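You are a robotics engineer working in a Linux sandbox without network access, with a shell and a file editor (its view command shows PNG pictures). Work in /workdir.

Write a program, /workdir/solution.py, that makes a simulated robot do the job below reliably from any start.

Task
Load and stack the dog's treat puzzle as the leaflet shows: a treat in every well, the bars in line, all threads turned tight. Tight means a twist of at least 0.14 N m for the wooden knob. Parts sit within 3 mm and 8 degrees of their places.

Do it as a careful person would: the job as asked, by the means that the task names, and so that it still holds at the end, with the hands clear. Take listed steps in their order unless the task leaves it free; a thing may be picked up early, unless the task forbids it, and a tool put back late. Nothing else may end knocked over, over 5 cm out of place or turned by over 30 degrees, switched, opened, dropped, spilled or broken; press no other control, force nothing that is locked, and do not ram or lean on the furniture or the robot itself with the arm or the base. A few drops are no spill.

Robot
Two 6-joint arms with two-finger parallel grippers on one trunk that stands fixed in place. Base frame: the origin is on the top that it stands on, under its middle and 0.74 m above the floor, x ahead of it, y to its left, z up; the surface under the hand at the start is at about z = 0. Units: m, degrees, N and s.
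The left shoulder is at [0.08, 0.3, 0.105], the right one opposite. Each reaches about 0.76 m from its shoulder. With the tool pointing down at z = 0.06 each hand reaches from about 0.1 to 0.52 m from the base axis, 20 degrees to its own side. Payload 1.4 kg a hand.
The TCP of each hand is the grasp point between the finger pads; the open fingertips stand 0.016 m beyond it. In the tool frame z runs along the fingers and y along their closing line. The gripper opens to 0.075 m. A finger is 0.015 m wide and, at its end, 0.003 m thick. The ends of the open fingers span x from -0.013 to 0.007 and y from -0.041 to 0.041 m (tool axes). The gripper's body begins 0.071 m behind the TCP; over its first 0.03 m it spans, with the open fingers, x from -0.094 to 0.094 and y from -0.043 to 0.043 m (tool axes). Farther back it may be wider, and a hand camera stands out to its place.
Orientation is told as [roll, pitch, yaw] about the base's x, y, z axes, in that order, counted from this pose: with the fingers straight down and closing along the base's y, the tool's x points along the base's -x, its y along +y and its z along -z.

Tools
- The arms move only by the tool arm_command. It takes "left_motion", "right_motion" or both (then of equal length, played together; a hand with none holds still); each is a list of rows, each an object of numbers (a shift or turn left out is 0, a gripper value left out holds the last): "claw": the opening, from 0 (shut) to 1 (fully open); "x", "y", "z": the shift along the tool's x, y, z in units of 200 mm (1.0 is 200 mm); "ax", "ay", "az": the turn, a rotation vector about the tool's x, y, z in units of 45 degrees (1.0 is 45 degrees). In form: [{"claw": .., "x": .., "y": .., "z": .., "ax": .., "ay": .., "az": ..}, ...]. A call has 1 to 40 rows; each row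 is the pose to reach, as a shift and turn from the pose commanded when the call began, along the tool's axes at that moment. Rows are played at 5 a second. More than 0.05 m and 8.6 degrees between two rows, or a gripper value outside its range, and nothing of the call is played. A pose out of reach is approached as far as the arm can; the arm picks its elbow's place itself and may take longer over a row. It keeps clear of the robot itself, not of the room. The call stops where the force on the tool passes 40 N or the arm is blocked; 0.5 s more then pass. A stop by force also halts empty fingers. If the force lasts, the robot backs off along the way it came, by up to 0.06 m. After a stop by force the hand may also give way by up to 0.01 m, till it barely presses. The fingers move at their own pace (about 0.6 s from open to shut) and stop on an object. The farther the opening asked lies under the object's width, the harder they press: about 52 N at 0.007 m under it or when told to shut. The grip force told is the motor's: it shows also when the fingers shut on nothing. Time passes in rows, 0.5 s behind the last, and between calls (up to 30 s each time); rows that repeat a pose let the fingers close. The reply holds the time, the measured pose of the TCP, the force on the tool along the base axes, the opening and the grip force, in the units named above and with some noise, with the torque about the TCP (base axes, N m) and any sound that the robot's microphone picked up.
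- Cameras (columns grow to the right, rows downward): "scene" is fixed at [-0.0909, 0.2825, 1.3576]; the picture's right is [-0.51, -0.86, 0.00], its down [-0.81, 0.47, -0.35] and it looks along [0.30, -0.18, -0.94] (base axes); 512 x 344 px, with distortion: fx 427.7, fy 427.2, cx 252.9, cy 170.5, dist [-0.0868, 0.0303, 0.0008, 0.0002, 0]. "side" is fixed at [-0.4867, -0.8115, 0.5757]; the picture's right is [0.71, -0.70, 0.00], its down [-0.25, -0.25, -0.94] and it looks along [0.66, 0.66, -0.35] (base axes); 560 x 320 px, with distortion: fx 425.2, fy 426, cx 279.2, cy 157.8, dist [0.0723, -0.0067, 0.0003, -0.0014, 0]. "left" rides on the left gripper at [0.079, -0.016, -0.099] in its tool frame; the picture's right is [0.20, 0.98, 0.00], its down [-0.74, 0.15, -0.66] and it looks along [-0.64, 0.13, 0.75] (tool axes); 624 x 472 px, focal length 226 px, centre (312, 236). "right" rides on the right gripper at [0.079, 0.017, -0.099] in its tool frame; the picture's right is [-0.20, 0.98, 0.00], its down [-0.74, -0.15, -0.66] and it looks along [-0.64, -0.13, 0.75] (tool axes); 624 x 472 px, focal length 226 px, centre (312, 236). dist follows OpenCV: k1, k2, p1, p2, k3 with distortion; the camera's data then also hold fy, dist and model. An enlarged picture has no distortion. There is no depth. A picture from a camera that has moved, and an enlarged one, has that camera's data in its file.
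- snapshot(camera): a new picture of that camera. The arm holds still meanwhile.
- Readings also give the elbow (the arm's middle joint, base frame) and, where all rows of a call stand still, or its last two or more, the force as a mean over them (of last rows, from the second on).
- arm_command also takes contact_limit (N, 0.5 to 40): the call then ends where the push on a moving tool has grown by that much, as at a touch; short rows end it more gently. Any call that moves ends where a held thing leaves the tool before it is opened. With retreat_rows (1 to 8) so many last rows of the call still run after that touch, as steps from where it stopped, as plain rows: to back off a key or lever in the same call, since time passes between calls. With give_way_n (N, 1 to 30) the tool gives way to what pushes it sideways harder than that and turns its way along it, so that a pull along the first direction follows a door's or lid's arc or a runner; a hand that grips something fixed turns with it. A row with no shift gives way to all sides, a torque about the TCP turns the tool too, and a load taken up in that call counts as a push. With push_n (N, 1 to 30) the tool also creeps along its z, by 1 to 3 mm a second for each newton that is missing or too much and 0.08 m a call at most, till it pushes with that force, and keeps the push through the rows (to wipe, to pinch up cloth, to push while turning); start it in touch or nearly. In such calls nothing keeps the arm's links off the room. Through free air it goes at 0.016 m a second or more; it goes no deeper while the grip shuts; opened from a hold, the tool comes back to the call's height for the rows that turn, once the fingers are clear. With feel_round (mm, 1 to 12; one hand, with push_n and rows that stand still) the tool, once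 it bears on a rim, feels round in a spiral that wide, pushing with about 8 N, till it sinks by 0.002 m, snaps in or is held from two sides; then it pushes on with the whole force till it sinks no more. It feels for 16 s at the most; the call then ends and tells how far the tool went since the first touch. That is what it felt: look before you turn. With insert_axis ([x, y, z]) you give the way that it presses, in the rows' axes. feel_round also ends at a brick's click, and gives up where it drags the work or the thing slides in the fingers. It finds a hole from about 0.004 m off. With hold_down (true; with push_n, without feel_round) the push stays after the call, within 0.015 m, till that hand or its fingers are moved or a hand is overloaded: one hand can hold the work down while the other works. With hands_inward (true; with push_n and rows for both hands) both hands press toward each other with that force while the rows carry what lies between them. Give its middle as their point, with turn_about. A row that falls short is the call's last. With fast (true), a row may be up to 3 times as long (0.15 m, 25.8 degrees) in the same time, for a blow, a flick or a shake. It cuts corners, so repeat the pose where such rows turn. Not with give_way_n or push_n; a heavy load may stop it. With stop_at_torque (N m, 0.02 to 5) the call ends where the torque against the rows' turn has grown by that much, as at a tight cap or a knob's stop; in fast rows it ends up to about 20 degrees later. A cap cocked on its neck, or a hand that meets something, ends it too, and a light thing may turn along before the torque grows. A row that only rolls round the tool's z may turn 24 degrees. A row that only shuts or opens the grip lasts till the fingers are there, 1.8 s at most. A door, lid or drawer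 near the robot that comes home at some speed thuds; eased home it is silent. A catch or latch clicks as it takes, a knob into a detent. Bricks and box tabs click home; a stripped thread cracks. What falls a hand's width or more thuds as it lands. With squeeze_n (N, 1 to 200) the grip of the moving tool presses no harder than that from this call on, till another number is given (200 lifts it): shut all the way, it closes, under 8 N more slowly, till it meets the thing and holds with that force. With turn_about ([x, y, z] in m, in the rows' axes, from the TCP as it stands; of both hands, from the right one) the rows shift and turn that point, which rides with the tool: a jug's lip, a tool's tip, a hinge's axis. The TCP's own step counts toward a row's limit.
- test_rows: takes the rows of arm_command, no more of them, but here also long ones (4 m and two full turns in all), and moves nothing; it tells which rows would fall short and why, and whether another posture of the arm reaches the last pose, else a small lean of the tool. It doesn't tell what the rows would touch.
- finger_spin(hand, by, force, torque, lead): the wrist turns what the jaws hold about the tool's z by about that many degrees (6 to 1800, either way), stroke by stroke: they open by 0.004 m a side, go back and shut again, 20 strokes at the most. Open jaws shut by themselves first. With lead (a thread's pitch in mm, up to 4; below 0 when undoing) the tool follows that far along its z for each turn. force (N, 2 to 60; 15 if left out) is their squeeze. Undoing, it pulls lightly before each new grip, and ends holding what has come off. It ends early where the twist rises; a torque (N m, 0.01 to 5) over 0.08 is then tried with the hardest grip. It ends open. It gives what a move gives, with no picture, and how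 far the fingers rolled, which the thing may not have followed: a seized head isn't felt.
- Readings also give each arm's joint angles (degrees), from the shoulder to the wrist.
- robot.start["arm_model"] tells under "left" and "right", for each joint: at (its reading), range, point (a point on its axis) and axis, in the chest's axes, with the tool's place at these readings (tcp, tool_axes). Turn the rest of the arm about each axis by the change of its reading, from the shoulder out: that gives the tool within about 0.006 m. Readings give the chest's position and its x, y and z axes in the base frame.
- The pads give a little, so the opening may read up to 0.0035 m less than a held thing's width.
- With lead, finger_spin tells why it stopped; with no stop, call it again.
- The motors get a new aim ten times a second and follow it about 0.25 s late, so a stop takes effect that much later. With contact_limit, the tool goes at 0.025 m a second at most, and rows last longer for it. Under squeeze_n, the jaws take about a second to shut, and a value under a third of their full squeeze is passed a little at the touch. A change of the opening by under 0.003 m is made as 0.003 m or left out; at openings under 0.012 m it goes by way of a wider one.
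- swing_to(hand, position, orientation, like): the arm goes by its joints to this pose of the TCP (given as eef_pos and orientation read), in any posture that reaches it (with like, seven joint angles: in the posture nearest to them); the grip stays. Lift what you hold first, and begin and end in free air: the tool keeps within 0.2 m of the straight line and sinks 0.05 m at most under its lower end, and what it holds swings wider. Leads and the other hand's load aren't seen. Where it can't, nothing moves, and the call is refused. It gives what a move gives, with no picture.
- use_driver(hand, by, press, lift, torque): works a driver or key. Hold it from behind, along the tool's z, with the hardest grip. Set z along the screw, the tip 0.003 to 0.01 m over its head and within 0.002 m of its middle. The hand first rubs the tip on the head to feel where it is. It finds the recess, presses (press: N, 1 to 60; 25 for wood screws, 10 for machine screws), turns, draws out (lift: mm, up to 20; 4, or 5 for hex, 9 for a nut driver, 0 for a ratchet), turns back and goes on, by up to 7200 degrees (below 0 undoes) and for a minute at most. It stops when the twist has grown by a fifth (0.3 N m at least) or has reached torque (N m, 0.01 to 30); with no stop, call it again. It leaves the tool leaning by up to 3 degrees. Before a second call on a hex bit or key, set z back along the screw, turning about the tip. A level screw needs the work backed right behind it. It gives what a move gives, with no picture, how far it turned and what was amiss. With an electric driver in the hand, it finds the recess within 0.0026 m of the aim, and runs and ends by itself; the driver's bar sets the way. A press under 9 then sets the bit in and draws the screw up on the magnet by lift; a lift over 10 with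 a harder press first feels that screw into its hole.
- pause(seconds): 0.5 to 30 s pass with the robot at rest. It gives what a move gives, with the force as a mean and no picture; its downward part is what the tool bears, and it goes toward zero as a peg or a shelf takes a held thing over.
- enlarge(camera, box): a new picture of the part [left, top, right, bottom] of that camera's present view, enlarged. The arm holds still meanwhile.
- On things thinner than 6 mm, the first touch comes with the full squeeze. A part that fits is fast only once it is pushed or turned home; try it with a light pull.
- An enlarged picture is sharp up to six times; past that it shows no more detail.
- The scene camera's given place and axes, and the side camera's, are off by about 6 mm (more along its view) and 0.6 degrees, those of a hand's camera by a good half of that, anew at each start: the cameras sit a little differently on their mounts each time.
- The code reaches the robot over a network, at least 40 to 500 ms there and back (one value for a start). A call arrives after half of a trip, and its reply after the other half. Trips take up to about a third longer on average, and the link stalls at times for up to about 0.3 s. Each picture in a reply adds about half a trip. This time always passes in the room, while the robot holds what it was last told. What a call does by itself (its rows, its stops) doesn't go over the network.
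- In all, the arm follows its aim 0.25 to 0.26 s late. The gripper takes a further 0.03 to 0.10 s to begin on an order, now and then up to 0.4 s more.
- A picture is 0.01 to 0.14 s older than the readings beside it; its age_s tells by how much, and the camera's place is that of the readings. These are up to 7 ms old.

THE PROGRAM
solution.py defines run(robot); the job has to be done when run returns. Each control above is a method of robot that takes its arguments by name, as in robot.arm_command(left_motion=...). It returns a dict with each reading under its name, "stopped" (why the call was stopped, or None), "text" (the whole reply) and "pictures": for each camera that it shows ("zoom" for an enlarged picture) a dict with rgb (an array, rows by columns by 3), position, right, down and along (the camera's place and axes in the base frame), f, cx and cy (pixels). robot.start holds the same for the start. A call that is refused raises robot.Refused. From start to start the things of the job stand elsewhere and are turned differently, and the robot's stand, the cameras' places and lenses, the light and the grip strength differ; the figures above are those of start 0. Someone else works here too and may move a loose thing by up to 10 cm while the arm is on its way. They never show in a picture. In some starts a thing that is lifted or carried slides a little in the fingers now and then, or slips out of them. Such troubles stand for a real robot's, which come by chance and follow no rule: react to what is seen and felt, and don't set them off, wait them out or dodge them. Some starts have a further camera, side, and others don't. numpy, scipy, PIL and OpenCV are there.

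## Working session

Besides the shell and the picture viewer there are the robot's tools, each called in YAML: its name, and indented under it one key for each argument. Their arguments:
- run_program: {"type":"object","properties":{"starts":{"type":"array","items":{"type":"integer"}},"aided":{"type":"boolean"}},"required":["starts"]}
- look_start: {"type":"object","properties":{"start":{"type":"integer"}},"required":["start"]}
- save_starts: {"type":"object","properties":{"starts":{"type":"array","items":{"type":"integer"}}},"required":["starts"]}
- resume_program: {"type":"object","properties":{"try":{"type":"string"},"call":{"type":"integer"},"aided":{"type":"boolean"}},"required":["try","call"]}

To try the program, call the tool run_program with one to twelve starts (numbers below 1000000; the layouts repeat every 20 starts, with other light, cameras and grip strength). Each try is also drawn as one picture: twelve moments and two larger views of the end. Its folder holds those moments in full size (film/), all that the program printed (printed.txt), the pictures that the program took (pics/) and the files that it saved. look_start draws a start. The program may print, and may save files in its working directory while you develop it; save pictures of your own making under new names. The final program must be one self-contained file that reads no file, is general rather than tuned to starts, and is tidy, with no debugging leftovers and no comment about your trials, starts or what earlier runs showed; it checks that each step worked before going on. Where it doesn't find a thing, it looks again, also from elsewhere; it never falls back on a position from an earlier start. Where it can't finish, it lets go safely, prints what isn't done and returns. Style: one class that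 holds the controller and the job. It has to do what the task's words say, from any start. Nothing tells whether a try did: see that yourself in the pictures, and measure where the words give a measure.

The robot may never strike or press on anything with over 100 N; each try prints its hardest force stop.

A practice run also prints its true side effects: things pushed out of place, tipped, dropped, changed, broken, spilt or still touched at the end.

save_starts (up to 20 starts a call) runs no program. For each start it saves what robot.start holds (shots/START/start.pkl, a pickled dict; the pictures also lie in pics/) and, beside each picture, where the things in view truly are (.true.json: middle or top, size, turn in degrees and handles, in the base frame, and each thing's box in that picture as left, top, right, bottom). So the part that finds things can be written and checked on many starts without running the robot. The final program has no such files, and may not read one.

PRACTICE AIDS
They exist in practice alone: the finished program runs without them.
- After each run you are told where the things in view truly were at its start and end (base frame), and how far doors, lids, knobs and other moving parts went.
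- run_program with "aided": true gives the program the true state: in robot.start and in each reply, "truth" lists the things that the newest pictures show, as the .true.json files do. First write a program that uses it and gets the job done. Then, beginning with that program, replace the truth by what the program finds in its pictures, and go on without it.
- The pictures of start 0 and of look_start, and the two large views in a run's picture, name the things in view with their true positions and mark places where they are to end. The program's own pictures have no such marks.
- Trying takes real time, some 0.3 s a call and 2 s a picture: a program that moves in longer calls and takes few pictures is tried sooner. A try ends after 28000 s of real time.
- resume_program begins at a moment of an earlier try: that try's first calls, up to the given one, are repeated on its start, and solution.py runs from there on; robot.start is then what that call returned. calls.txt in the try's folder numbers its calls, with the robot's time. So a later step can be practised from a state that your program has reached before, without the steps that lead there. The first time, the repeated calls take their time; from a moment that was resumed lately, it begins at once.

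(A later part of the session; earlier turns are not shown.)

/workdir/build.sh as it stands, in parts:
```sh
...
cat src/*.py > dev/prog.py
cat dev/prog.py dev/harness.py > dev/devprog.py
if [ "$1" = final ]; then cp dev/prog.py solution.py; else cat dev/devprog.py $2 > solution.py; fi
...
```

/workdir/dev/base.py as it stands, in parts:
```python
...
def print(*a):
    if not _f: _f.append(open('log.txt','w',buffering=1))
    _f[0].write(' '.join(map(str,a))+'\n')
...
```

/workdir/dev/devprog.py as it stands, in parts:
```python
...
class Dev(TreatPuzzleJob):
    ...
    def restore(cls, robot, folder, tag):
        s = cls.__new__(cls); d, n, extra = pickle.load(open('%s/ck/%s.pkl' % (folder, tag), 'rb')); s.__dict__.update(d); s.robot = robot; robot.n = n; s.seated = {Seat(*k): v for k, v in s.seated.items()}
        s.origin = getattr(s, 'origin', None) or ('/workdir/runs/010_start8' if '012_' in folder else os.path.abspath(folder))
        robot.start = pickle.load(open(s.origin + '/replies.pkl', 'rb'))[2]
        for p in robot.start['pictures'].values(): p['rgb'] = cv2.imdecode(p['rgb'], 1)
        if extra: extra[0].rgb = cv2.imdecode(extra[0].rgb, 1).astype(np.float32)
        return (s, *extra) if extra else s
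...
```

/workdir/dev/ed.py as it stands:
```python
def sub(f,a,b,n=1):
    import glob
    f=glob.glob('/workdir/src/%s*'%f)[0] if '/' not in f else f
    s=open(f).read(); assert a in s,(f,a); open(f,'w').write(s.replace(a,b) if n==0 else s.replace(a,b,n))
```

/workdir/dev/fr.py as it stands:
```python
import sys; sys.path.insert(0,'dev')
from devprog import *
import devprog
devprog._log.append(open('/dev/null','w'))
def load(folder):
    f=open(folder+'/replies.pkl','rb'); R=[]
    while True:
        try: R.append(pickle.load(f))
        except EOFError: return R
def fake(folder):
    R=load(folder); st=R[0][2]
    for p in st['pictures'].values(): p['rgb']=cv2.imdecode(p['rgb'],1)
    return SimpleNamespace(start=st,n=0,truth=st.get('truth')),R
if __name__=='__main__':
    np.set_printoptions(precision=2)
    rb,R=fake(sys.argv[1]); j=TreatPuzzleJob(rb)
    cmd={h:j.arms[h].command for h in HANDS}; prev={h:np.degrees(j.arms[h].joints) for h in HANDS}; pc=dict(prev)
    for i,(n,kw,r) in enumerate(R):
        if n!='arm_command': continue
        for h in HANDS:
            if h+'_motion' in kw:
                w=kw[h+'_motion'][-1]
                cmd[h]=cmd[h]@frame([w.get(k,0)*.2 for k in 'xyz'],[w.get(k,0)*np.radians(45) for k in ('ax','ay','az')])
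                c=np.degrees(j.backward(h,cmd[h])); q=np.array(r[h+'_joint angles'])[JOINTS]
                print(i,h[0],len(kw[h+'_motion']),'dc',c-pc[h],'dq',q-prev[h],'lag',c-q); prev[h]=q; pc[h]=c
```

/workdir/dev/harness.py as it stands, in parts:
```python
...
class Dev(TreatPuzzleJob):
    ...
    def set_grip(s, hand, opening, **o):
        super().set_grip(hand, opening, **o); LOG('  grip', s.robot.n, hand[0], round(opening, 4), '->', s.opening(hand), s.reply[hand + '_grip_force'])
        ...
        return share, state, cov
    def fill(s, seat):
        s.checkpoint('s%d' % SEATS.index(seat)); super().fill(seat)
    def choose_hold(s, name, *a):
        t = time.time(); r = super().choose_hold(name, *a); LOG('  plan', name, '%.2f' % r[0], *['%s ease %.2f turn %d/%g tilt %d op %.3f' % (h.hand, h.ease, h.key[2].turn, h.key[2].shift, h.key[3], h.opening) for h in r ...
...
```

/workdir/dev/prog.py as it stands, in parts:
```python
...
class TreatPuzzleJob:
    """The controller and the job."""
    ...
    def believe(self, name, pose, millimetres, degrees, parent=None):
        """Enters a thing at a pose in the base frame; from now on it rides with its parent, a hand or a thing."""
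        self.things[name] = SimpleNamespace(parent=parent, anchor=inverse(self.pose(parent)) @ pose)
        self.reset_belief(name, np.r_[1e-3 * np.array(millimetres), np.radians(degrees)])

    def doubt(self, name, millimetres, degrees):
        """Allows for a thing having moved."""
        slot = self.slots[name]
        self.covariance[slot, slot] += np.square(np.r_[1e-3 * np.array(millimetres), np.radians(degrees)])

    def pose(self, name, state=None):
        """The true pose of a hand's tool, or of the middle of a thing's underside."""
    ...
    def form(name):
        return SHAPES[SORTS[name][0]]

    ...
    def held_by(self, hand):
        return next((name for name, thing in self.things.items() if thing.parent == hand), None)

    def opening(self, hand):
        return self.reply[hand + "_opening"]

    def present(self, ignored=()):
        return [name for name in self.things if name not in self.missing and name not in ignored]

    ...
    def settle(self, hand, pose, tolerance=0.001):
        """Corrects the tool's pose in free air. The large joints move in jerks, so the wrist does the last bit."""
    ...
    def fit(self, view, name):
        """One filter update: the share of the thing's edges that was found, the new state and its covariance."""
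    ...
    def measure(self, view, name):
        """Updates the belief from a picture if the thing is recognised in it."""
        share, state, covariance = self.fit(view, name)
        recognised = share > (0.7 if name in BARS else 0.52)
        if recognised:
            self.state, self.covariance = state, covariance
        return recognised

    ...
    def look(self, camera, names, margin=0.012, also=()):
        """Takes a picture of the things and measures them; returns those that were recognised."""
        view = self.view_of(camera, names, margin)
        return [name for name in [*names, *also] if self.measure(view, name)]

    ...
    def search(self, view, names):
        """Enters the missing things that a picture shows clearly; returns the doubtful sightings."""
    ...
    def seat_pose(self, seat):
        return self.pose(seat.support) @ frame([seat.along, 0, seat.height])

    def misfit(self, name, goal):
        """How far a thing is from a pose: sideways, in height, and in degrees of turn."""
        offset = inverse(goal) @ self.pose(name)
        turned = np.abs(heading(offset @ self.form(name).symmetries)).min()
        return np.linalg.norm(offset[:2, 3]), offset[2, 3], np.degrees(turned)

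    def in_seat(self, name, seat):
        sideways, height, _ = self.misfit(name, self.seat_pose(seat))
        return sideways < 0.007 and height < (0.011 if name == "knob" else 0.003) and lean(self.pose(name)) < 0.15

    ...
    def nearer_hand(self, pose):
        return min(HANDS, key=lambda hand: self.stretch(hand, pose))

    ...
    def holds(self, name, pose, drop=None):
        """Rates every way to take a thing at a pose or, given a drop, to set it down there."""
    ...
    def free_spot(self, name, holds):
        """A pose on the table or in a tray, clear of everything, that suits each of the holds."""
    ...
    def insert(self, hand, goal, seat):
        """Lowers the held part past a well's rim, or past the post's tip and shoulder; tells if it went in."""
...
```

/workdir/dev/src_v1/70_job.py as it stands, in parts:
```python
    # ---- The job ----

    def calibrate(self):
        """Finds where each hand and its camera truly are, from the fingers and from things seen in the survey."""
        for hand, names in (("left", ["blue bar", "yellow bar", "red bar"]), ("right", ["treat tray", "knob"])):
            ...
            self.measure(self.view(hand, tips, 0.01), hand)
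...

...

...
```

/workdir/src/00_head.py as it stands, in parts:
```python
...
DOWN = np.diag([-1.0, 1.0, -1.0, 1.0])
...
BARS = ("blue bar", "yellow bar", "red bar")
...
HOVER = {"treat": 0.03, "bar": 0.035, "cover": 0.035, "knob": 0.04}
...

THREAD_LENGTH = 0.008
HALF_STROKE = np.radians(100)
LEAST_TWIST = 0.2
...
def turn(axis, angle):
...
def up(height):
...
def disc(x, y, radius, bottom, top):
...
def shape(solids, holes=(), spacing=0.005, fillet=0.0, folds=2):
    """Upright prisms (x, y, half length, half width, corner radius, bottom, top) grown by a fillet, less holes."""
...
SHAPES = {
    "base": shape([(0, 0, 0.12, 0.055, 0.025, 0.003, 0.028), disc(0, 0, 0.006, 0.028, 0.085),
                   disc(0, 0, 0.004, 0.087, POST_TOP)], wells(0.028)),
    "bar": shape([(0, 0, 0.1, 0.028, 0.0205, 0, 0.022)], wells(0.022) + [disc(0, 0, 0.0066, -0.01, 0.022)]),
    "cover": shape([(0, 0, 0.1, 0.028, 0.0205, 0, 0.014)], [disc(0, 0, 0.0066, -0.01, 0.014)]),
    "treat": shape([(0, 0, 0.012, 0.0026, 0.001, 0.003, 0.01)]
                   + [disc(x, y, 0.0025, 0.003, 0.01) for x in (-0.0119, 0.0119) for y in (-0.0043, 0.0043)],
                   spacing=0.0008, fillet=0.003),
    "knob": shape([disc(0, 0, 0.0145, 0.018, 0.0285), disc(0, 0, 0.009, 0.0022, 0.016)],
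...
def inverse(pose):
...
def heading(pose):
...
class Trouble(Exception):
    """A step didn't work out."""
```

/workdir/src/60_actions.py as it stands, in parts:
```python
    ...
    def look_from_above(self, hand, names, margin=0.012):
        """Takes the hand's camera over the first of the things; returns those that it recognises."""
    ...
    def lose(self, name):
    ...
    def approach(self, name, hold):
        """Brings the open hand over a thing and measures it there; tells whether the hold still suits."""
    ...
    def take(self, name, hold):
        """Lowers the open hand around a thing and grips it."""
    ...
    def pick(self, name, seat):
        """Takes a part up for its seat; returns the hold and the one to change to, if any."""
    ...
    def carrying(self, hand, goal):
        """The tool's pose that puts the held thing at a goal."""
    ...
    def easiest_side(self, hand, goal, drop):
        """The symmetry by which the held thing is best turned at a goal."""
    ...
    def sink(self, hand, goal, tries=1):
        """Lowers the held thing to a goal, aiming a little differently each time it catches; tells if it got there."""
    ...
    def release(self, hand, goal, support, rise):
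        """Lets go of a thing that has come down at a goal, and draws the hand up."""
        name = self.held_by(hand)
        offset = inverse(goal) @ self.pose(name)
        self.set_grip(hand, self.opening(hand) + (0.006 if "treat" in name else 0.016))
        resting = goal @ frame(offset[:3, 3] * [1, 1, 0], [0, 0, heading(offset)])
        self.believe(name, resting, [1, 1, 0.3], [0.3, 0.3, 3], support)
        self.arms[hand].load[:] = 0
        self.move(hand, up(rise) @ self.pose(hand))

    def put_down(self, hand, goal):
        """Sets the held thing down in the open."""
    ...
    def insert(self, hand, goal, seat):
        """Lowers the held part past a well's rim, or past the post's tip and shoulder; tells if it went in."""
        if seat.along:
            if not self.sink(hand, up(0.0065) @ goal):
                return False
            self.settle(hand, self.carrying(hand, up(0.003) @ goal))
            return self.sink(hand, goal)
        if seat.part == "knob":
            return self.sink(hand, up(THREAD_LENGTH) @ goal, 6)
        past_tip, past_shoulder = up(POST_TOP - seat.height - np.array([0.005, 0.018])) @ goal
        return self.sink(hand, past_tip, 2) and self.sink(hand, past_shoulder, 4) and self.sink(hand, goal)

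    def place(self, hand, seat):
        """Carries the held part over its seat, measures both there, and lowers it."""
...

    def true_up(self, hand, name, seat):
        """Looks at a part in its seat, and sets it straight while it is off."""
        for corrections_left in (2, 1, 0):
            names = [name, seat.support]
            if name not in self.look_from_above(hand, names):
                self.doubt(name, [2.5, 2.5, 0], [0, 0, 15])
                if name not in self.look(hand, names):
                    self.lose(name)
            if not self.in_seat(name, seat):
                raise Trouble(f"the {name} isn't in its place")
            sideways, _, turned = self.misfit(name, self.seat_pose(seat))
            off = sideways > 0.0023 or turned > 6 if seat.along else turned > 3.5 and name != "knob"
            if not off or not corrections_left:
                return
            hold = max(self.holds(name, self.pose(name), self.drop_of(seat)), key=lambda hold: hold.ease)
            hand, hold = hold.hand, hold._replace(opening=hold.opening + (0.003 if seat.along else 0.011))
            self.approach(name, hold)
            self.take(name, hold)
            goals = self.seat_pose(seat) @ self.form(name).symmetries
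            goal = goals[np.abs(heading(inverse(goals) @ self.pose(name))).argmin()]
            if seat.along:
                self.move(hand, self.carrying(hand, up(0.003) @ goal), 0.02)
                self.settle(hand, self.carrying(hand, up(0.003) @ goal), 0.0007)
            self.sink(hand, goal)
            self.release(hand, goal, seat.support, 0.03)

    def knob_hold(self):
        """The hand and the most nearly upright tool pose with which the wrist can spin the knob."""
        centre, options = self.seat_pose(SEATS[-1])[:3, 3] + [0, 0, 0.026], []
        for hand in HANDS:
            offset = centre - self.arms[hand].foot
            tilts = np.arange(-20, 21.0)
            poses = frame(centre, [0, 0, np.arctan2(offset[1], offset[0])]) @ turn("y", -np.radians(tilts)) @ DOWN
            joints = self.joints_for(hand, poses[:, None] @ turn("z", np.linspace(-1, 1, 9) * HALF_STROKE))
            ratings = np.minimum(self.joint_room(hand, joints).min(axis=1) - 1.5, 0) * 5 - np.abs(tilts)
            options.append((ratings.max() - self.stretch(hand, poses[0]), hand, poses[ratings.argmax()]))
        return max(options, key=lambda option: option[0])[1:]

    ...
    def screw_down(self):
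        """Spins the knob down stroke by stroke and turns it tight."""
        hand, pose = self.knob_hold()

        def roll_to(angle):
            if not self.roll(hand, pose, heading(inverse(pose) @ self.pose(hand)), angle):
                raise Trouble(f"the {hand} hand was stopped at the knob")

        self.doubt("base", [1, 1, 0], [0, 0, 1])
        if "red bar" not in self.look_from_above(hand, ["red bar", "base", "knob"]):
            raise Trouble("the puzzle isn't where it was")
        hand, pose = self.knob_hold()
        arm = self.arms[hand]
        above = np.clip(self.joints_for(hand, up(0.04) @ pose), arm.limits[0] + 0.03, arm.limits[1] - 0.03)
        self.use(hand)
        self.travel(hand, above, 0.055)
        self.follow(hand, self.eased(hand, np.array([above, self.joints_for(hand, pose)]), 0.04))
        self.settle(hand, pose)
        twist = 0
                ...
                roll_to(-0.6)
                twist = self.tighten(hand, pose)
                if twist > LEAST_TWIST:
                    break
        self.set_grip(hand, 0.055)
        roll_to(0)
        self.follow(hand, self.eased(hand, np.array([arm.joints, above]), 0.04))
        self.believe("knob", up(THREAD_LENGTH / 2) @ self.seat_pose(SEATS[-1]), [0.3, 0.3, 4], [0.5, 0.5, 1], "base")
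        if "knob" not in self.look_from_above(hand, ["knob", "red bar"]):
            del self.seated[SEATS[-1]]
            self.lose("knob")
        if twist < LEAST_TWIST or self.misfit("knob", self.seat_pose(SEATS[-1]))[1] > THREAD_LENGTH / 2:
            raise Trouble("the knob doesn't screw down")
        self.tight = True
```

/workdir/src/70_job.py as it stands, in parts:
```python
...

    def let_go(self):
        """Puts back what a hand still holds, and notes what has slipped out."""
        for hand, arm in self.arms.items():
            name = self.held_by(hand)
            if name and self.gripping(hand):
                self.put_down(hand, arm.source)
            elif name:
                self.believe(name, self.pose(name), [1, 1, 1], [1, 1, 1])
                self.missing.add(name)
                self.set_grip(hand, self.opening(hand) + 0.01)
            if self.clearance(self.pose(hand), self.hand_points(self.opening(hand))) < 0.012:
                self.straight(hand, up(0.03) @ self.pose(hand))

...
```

View /workdir/view/m.png

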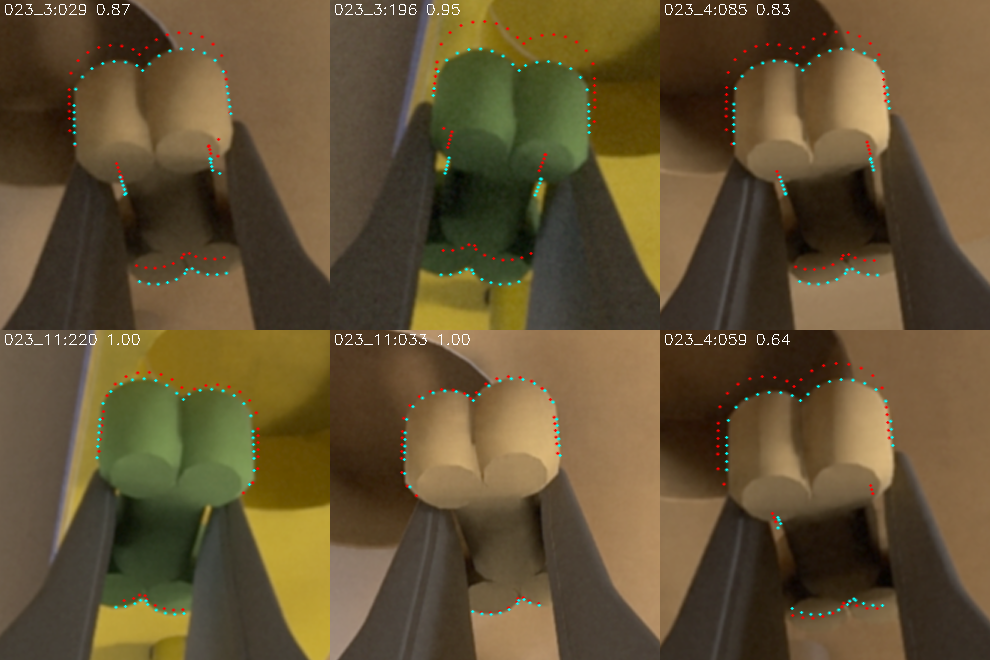

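```bash
cd /workdir && export OMP_NUM_THREADS=1 OPENBLAS_NUM_THREADS=1 && cat > dev/a3.py <<'E'
import sys; sys.path.insert(0,'dev')
from fr import *
import re
np.set_printoptions(precision=2)
def vt(m): return np.array(re.search(r'vs truth \[(.*?)\]',m).group(1).split(),float)
D=[];K={'bar':[],'knob':[]}
for folder in sys.argv[1:]:
    L=open(folder+'/log.txt').read().split('\n'); out=[]
    for i,l in enumerate(L):
        if not l.startswith('> place'): continue
        sees=[(int(m.split()[1]),m) for m in L[i:i+45] if m.startswith('  see')]; hand=l.split()[2]
        try:
            j1,v,n=Dev.restore(SimpleNamespace(),folder,'f%03d'%(sees[0][0]+1)); T=j1.pose(hand); name=j1.held_by(hand)
            R=turn('z',-heading(T@DOWN))[:3,:3]
            before=j1.pose(name)[:3,3]; j1.__class__=TreatPuzzleJob; j1.measure(v,n); sh=(j1.pose(name)[:3,3]-before)*1e3
            e=R@(vt(sees[0][1])+sh-vt(sees[1][1])+[0,0,.5])
            if 'treat' not in name: K[name.split()[-1]].append(e); continue
            later=[k for k,(n,m) in enumerate(sees) if name in m and n>sees[0][0]+3][0]
            pitch=np.degrees((R@j1.pose(name)[:3,2])[0])
            D.append(np.r_[e,R@(vt(sees[later][1])-vt(sees[later+1][1])),pitch,float(sees[0][1].split()[-1])])
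        except (AttributeError,IndexError,FileNotFoundError): pass
for d in (D,K['bar'],K['knob']): print(len(d),np.mean(d,0),np.std(d,0))
E
python3 dev/a3.py runs/023_start*; ./A 023_4 59 70 | cut -c1-120
```

```text
 see 59 r beige treat 2 38 q=0.85 [185.6 112.5 44.4] [4.7 172.2] moved [2.2 -0.2 -1.1] vs truth [0.1 -0.5 -0.1] yaw -0.8
 see 60 r base 160 q=0.81 [247.8 87.6 0.1] [0. 173.3] moved [0.8 0.2 1.8] vs truth [-1.2 0.6 0.6] yaw 0.3 tilt 0
 mv 61 r 4 [175.4 95.7 59.1] err [-0.6 -0.1 -1.6] [-0.1 0.1 0.1] F [0.5, -0.6, -1.9] op 0.013
> sink right @ 61 t 138.8
 mv 62 r 8 T [175.4 95.7 36. ] err [-0.2 0.3 -1. ] [-0.2 0.1 0.1] F [0.1, 0.4, 2.7] op 0.013
> sink right @ 62 t 141.3
 mv 63 r 4 T [175.3 95.7 29.5] err [-0.1 0.4 5.6] [-0.1 0. 0.1] F [1.1, 3.1, 4.5] op 0.013
 mv 64 r 7 [175.4 95.7 63. ] err [-0.3 0.5 -1.4] [-0.1 0. 0.2] F [1.5, 0.0, -2.1] op 0.013
 mv 65 r 3 [176.9 111.6 63.2] err [-0.3 -0.2 -2. ] [-0.3 0.2 0. ] F [-0.4, -8.5, -2.5] op 0.013
 see 66 r beige treat 2 39 q=0.83 [180.5 111.1 37.2] [2. 173.5] moved [-0.9 0. -3. ] vs truth [-1.3 0.2 -1.3] yaw -0.5 t
 see 67 r base 158 q=0.76 [247.8 87.6 0.1] [0. 173.4] moved [0.2 0.1 0.1] vs truth [-1.2 0.6 0.6] yaw 0.4 tilt 0
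 mv 68 r 4 [175.6 95.5 61.9] err [-0.3 1. 1.1] [0.1 0.3 0.1] F [0.6, 4.1, 0.3] op 0.013
 mv 69 r 1 [176. 95.2 60.3] err [-0.4 -0.1 -1.1] [0.1 0.1 0. ] F [-0.5, -3.2, -0.2] op 0.013
 mv 70 r 1 [175.7 95.3 60.9] err [0.1 0.3 0.3] [0.1 -0. -0. ] F [-1.0, -2.9, -1.9] op 0.013
> sink right @ 70 t 152.4Traceback (most recent call last):
  File "/workdir/dev/a3.py", line 17, in <module>
    if 'treat' not in name: K[name.split()[-1]].append(e); continue
       ^^^^^^^^^^^^^^^^^^^
TypeError: argument of type 'NoneType' is not iterable
```

```bash
cd /workdir && export OMP_NUM_THREADS=1 OPENBLAS_NUM_THREADS=1 && sed -i 's/except (AttributeError,/except (TypeError,AttributeError,/' dev/a3.py; python3 dev/a3.py runs/023_start*; ./A 023_3 22 37 | cut -c1-150
```

```text
49 [ 0.13  6.19  0.66  0.2  -0.18 -0.71 -1.74  5.04] [ 7.19 43.38  8.55  0.6   0.68  0.29  1.71 25.34]
24 [0.06 0.2  0.61] [0.66 0.52 0.65]
8 [20.11 42.56 13.29] [ 53.12 113.38  34.62]
 mv 22 r 7 [341.2 -218.2 55.2] err [-0.2 -1.2 0.6] [-0.1 0.3 -0.2] F [4.0, 1.2, 0.5] op 0.0316
 see 23 r beige treat 1 82 q=0.87 [343.3 -216.5 4. ] [0. 41.5] moved [1.2 1.1 -0.3] vs truth [-0.7 -2.5 -0.5] yaw -0.5 tilt 0
> take beige treat 1 @ 23 t 58.2
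 mv 24 r 3 [342.4 -217.3 45.2] err [-0.8 0.3 0. ] [-0.1 0.3 -0.2] F [-0.2, -0.4, 1.6] op 0.0316
 mv 25 r 5 [342.4 -217.3 25.2] err [0.1 0.2 0.6] [-0. -0.2 0.2] F [0.0, 0.5, 1.7] op 0.0316
 grip 26 r 0 -> 0.0161 15.6
 mv 27 r 5 [341.7 -217.7 48.6] err [-0.4 0.1 -0.1] [-0. 0.1 0. ] F [-2.1, -1.1, -2.4] op 0.0161
> place right @ 27 t 67.1
 mv 28 r 24 [249.5 85.1 63.7] err [-0.9 0.9 -1.2] [0.1 -0.1 -0.2] F [-0.9, -2.4, -1.2] op 0.0161
 see 29 r beige treat 1 51 q=0.87 [252.6 84.8 41. ] [2.8 -13.3] moved [3.1 -1. 0.3] vs truth [1.3 -2.1 0.4] yaw -0.3 tilt 0
 see 30 r base 161 q=0.82 [312.4 51.3 -0. ] [0. 167.] moved [0.1 1.1 1.6] vs truth [-0.6 -2.7 0.5] yaw 0.0 tilt 0
 mv 31 r 4 [243. 67.4 59.8] err [1.1 -0.1 -0.3] [-0.1 -0.2 0.2] F [-0.7, 0.0, 0.4] op 0.0159
 mv 32 r 1 [243. 67.3 59.5] err [-0.1 0.3 0. ] [0.2 0.2 -0. ] F [1.2, 3.5, 0.5] op 0.0159
> sink right @ 32 t 77.3
 mv 33 r 8 T [243. 67.3 36.7] err [-0.2 -0.2 -1. ] [0.2 0.1 -0.1] F [1.1, 3.2, 1.0] op 0.0159
> sink right @ 33 t 79.9
 mv 34 r 4 T [243. 67.3 30.2] err [-0.2 -0.9 2. ] [0.1 0.1 -0.1] F [0.7, 2.1, 3.8] op 0.0159
 grip 35 r 0.0219 -> 0.0219 0.2
 mv 36 r 5 [243.7 67.9 59.1] err [-0.5 -0.5 -2. ] [-0.2 0.1 0.1] F [0.4, -0.6, -1.7] op 0.0219
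 mv 37 r 15 [248.4 33.6 97.5] err [0.5 -1.5 -0.2] [-0.2 0.1 -0.4] F [-0.6, 1.4, -1.3] op 0.0745
```

```bash
cd /workdir && export OMP_NUM_THREADS=1 OPENBLAS_NUM_THREADS=1 && sed -i 's/np.mean(d,0),np.std(d,0)/np.median(d,0),1.5*np.median(np.abs(d-np.median(d,0)),0)/' dev/a3.py; python3 dev/a3.py runs/023_start* runs/019_start{0,13,14}; python3 - <<'E'
import re,glob,numpy as np,collections
np.set_printoptions(precision=2,suppress=True)
D=collections.defaultdict(list)
for f in glob.glob('runs/023_*/log.txt'):
    ctx=''
    for l in open(f):
        if l.startswith('>'): ctx=l.split()[1]
        if l.startswith('  see') and l.split()[2]!='s':
            w=l.split(); k=w[3] if w[3] in('base','knob') else w[4]
            D[ctx,k].append(np.array(re.search(r'moved \[(.*?)\]',l).group(1).split(),float))
for k,v in D.items():
    if len(v)>7: print(k,len(v),np.median(v,0),1.5*np.median(np.abs(v-np.median(v,0)),0))
E
```

```text
67 [ 1.12 -0.08 -0.69  0.18 -0.26 -0.6  -1.8   1.  ] [0.88 0.65 0.8  0.62 0.56 0.3  0.89 1.5 ]
35 [0.02 0.08 0.56] [0.69 0.75 0.64]
13 [-0.01 -0.34  0.5 ] [1.09 0.4  0.76]
('calibrate', 'base') 18 [-1.1   0.35  2.  ] [ 6.9  20.25  3.45]
('calibrate', '86') 18 [-1.3   0.45  0.3 ] [2.55 2.85 1.42]
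('calibrate', 'bar') 24 [-0.1  0.   0. ] [0.15 0.3  0.45]
('calibrate', 'tray') 8 [-3.4  -0.85 -1.25] [2.7  1.27 0.75]
('approach', 'treat') 68 [0.55 0.3  0.  ] [0.97 0.83 0.38]
('place', 'treat') 49 [1.4 0.2 0.2] [0.9  1.05 0.9 ]
('place', 'base') 81 [0.1 0.1 0.1] [0.6  0.75 0.45]
('sink', 'treat') 55 [-1.2 -0.2 -0.1] [1.05 1.2  0.15]
('sink', 'base') 58 [0.2  0.   0.05] [0.45 0.6  0.08]
('approach', 'tray') 44 [0.25 0.   0.  ] [0.67 0.45 0.15]
('approach', 'bar') 24 [ 1.2  0.1 -0.1] [0.45 0.38 0.3 ]
('place', 'bar') 81 [ 0.  -0.1  0.1] [0.15 0.15 0.3 ]
('sink', 'bar') 74 [-0.1  0.   0. ] [0.6  0.52 0.3 ]
('approach', 'knob') 8 [ 0.35 -0.25 -0.8 ] [0.38 0.3  0.  ]
('place', 'knob') 8 [0.4  0.45 2.  ] [0.08 0.6  0.98]
('sink', 'knob') 21 [ 0.2  0.1 -0.5] [0.45 0.6  0.3 ]
('survey', 'bar') 9 [-0.3  0.5  0.3] [0.15 0.6  0.3 ]
('survey', 'knob') 9 [0.  0.1 0. ] [0.15 0.15 0.  ]
```

```bash
cd /workdir && export OMP_NUM_THREADS=1 OPENBLAS_NUM_THREADS=1 && cat > dev/a4.py <<'E'
import sys; sys.path.insert(0,'dev')
from fr import *
import re,glob
np.set_printoptions(precision=2)
def vt(m): return np.array(re.search(r'vs truth \[(.*?)\]',m).group(1).split(),float)
C=[];TOP=[]
for folder in glob.glob('runs/023_*'):
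    L=open(folder+'/log.txt').read().split('\n')
    for i,l in enumerate(L):
        if not l.startswith('> place'): continue
        sees=[(int(m.split()[1]),m) for m in L[i:i+45] if m.startswith('  see')]; hand=l.split()[2]
        if 'treat' not in sees[0][1] or 'base' not in sees[1][1]: continue
        try:
            j0,v0,name=Dev.restore(SimpleNamespace(),folder,'f%03d'%(sees[0][0])); j0.__class__=TreatPuzzleJob
            j1,v,n=Dev.restore(SimpleNamespace(),folder,'f%03d'%(sees[0][0]+1)); T=j1.pose(hand); R=turn('z',-heading(T@DOWN))[:3,:3]
            before=j1.pose(name)[:3,3]; j1.__class__=TreatPuzzleJob; j1.measure(v,n); sh=(j1.pose(name)[:3,3]-before)*1e3
            C.append((j0,v0,name,R,before*1e3-(vt(sees[0][1])+sh-vt(sees[1][1])+[0,0,.5])))
            TOP.append(Dev.restore(SimpleNamespace(),folder,'f%03d'%[n for n,m in sees if name in m and n>sees[0][0]+3][0]))
        except (AttributeError,IndexError): pass
for a in sys.argv[1:]:
    X,Y,r,f,H=np.array(eval(a))/1e3
    SHAPES['treat']=shape([(0,0,.015-f,.0056-f,.001,f,H-f)]+[disc(x,y,r-f,f,H-f) for x in (-X,X) for y in (-Y,Y)],spacing=.0008,fillet=f)
    D=[]
    for j,v,n,R,t in C:
        q,st,_=j.fit(v,n); P=j.pose(n,st); D.append(np.r_[R@(P[:3,3]*1e3-t),np.degrees((R@P[:3,2])[0]),q])
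    print(a,len(D),np.mean(D,0),np.std(D,0),np.mean([TreatPuzzleJob.fit(*t)[0] for t in TOP[::2]]).round(2),flush=True)
E
(python3 dev/a4.py 11.9,4.3,5.5,3,13 11.9,4.1,5.5,3,13 11.6,4.3,5.5,3,13 11.9,4.3,5.3,2.5,13 > /tmp/a & python3 dev/a4.py 11.9,4.3,5.5,3,12.6 12,4.5,5,1.5,13 11.9,4.3,5.3,3,13 12,4.3,5.2,2,13 > /tmp/b; wait; cat /tmp/a /tmp/b)
```

```text
11.9,4.3,5.5,3,13 49 [ 0.19  6.19  0.61 -1.83  0.86] [ 7.22 43.38  8.57  1.64  0.09] 0.83
11.9,4.1,5.5,3,13 49 [-0.64  6.17  1.22 -0.98  0.88] [ 7.24 43.39  8.58  1.76  0.07] 0.82
11.6,4.3,5.5,3,13 49 [-0.02  6.2   0.73 -2.62  0.88] [ 7.23 43.39  8.6   2.36  0.09] 0.82
11.9,4.3,5.3,2.5,13 49 [-0.49  6.17  1.1  -0.88  0.88] [ 7.23 43.4   8.57  1.52  0.07] 0.83
11.9,4.3,5.5,3,12.6 49 [ 0.2   6.19  0.81 -2.59  0.84] [ 7.25 43.4   8.61  2.15  0.08] 0.83
12,4.5,5,1.5,13 49 [-0.7   6.19  1.19  0.64  0.85] [ 7.3  43.42  8.63  1.66  0.08] 0.74
11.9,4.3,5.3,3,13 49 [-0.61  6.19  1.2  -1.85  0.83] [ 7.23 43.4   8.59  2.04  0.07] 0.81
12,4.3,5.2,2,13 49 [-0.79  6.17  1.24  0.53  0.88] [ 7.28 43.42  8.61  1.64  0.07] 0.79
```

```bash
cd /workdir && export OMP_NUM_THREADS=1 OPENBLAS_NUM_THREADS=1 && sed -i 's/    print(a,len(D)/    D=[d for d in D if abs(d[1])<9]; print(a,len(D)/' dev/a4.py; (python3 dev/a4.py 11.9,4.15,5.35,2.6,13 11.9,4.1,5.4,2.5,13  > /tmp/a & python3 dev/a4.py 11.8,4.1,5.4,2.5,13 12,4,5.5,2.8,13 > /tmp/b; wait; cat /tmp/a /tmp/b); ./L 023_4 "TROUBLE|see|enter" 1 40 | cut -c1-100 | sed -n '20,40p'
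```

```text
11.9,4.15,5.35,2.6,13 48 [-0.05 -0.09  0.29 -0.29  0.88] [0.97 0.55 0.84 1.67 0.08] 0.82
11.9,4.1,5.4,2.5,13 48 [ 0.03 -0.09  0.2   0.1   0.9 ] [0.95 0.55 0.83 1.71 0.06] 0.83
11.8,4.1,5.4,2.5,13 48 [-0.03 -0.1   0.27 -0.22  0.9 ] [0.97 0.54 0.83 1.64 0.07] 0.83
12,4,5.5,2.8,13 48 [-0.06 -0.08  0.3   0.25  0.9 ] [0.97 0.56 0.86 1.76 0.07] 0.79
 enter brown treat 1 scene 0.79 [329.7 -216.2 4. ] [0. 30.]vs truth [-4.3 -2.2 -0.5] yaw -4.0 tilt 0
 see 10 s brown treat 1 98 q=0.78 [330.6 -216.1 4. ] [0. 34.2] moved [0.7 0. 0.1] vs truth [-3.4 -2.
 enter brown treat 2 scene 0.79 False
 enter brown treat 2 scene 0.73 [345. -291.1 4. ] [0. 50.]vs truth [-4. -2.1 -0.5] yaw -3.0 tilt 0
 see 10 s brown treat 2 88 q=0.88 [345.4 -291.1 4. ] [0. 52.4] moved [0.4 -0.1 0.1] vs truth [-3.6 -
 enter green treat 1 scene 0.84 [228.1 -345.9 0. ] [0. 170.]vs truth [-3.9 -1.9 -0.5] yaw -2.0 tilt 
 see 10 s green treat 1 97 q=0.70 [228. -346.3 -0. ] [0. 171.3] moved [-0.2 -0.4 -0. ] vs truth [-4.
 enter green treat 2 scene 0.84 False
 enter green treat 2 scene 0.82 [275.7 -117.2 4. ] [0. 10.]vs truth [-3.3 -1.2 -0.5] yaw 3.0 tilt 0
 see 10 s green treat 2 108 q=0.47 [275.1 -117.4 4. ] [0. 5.8] moved [-0.5 -0.2 -0. ] vs truth [-3.9
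 see 12 l base 310 q=0.29 [329.9 91.1 0.1] [0. 173.6] moved [-6. -3.5 2.4] vs truth [80.9 4.1 0.6] y
 see 13 l left 86 q=0.97 [315.8 120.9 136. ] [179.1 141.9] moved [0. 0.2 0.4] 
= TROUBLE the left hand's camera doesn't see what the scene camera saw @ 13 ['calibrate']
 enter treat tray scene 1.15 [316. -208. 0.] [0. 168.]vs truth [-4. -3. 0.] yaw -90.0 tilt 0
 see 16 s treat tray 146 q=1.00 [313.7 -204. 0. ] [0. 167.9] moved [-1.2 3.3 4.2] vs truth [-6.3 1. 
 enter parts tray scene 1.09 [322.3 331.6 0. ] [0. 0.]vs truth [-7.7 1.6 0. ] yaw -90.0 tilt 0
 see 17 s parts tray 167 q=0.80 [323. 334.2 -0. ] [0. -0.1] moved [0.3 0.9 -1.2] vs truth [-7. 4.2 -
 enter base scene 1.10 [243.1 92.2 0. ] [0. 174.]vs truth [-5.9 5.2 0.5] yaw 1.0 tilt 0
 see 18 s base 283 q=0.94 [246.5 85.7 0. ] [0. 173.1] moved [-0.3 -0.9 4. ] vs truth [-2.5 -1.3 0.5]
 enter blue bar scene 1.25 [326.8 329.9 4. ] [0. 90.1]vs truth [-3.2 -0.1 0. ] yaw 0.1 tilt 0
 see 19 s blue bar 206 q=0.98 [328.1 329. 4. ] [0. 90.1] moved [0.9 -1.2 -0.2] vs truth [-1.9 -1. -0
```

```bash
cd /workdir && python3 - <<'E'
import sys,re; sys.path.insert(0,'dev')
from ed import sub
sub('00','''[(0, 0, 0.012, 0.0026, 0.001, 0.003, 0.01)]
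                   + [disc(x, y, 0.0025, 0.003, 0.01) for x in (-0.0119, 0.0119) for y in (-0.0043, 0.0043)],
                   spacing=0.0008, fillet=0.003)''','''[(0, 0, 0.0125, 0.0031, 0.001, 0.0025, 0.0105)]
                   + [disc(x, y, 0.0029, 0.0025, 0.0105) for x in (-0.0119, 0.0119) for y in (-0.0041, 0.0041)],
                   spacing=0.0008, fillet=0.0025)''')
s=open('src/60_actions.py').read()
a=s.index('    def true_up('); b=s.index('    def knob_hold(')
s=s[:a]+'''    def bring(self, name, seat):
        """Takes a part to its seat, setting it down on the way if the hold has to change; returns the last hand."""
        hold, second = self.pick(name, seat)
        for _ in range(2):
            if second:
                spot = self.free_spot(name, [hold, second])
                self.put_down(hold.hand, spot @ self.easiest_side(hold.hand, spot, 0.03))
                hold, second = self.pick(name, seat)
        self.place(hold.hand, seat)
        return hold.hand

    def straighten(self, name, seat):
        """Turns a bar on the post into line; returns the hand."""
        hold = max(self.holds(name, self.pose(name), HOVER["bar"]), key=lambda hold: hold.ease)._replace(opening=0.072)
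        self.approach(name, hold)
        self.take(name, hold)
        goals = self.seat_pose(seat) @ self.form(name).symmetries
        goal = goals[np.abs(heading(inverse(goals) @ self.pose(name))).argmin()]
        self.sink(hold.hand, goal)
        self.release(hold.hand, goal, seat.support, 0.03)
        return hold.hand

    def inspect(self, hand, name, seat):
        """Looks at a part in its seat; returns the share of the allowed misfit that it takes up."""
        names = [name, seat.support]
        if name not in self.look_from_above(hand, names):
            self.doubt(name, [2.5, 2.5, 0], [0, 0, 15])
            if name not in self.look(hand, names):
                self.lose(name)
        if not self.in_seat(name, seat):
            raise Trouble(f"the {name} isn't in its place")
        sideways, _, turned = self.misfit(name, self.seat_pose(seat))
        return 0 if name == "knob" else max(sideways / ALLOWED_SHIFT, turned / ALLOWED_TURN)

'''+s[b:]
s=s.replace('''self.set_grip(hand, self.opening(hand) + (0.006 if "treat" in name else 0.016))''','''self.set_grip(hand, max(self.opening(hand) + (0.006 if "treat" in name else 0.016), 0.023))''')
s=s.replace('''            if not self.sink(hand, up(0.0065) @ goal):
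                return False
            self.settle(hand, self.carrying(hand, up(0.003) @ goal))
            return self.sink(hand, goal)
''','''            down = self.sink(hand, up(0.0065) @ goal)
            for _ in range(3 * down):
                self.settle(hand, self.carrying(hand, up(0.003) @ goal), 0.0008)
                down = self.sink(hand, goal)
                if self.misfit(self.held_by(hand), goal)[0] < 0.0011:
                    break
            return down
''')
s=s.replace('''        if "red bar" not in self.look_from_above(hand, ["red bar", "base", "knob"]):
''','''        if "knob" not in self.look_from_above(hand, ["knob", "base"]):
''').replace('''self.look_from_above(hand, ["knob", "red bar"])''','''self.look_from_above(hand, ["knob", "base"])''')
open('src/60_actions.py','w').write(s)
s=open('src/70_job.py').read()
a=s.index('    def fill('); b=s.index('    def let_go(')
s=s[:a]+'''    def true_up(self, hand, name, seat):
        """Checks a part in its seat, and sets it again while it is off."""
        for tolerated in (0.66, 0.8):
            if self.inspect(hand, name, seat) < tolerated:
                return
            hand = self.straighten(name, seat) if name in BARS else self.bring(name, seat)
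        if self.inspect(hand, name, seat) > 0.9:
            raise Trouble(f"the {name} doesn't sit right")

    def fill(self, seat):
        """Gets a fitting part into a seat; one that already lies at the seat comes first."""
        names = [name for name in self.present(self.seated.values()) if name.startswith(seat.part)]
        if not names or "base" in self.missing:
            raise Trouble(f"the {'base' if names else seat.part} can't be found")
        names = [name for name in names if self.misfit(name, self.seat_pose(seat))[0] < 0.04] or names
        name = max(names, key=lambda name: self.choose_hold(name, seat)[0])
        if self.in_seat(name, seat):
            self.believe(name, self.pose(name), [1, 1, 0.3], [0.3, 0.3, 3], seat.support)
            hand = self.nearer_hand(self.pose(name))
        else:
            hand = self.bring(name, seat)
        self.true_up(hand, name, seat)
        self.seated[seat] = name
        for lower, bar in self.seated.items():
            if bar == seat.support and self.misfit(bar, self.seat_pose(lower))[2] > 0.66 * ALLOWED_TURN:
                self.true_up(hand, bar, lower)

'''+s[b:]
open('src/70_job.py','w').write(s)
sub('00','THREAD_LENGTH = 0.008\n','ALLOWED_SHIFT = 0.003\nALLOWED_TURN = 8\nTHREAD_LENGTH = 0.008\n')
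sub('dev/harness.py',"'sink', ","'sink', 'straighten', 'inspect', ")
E
./build.sh dev
```

```text
(no output)
```

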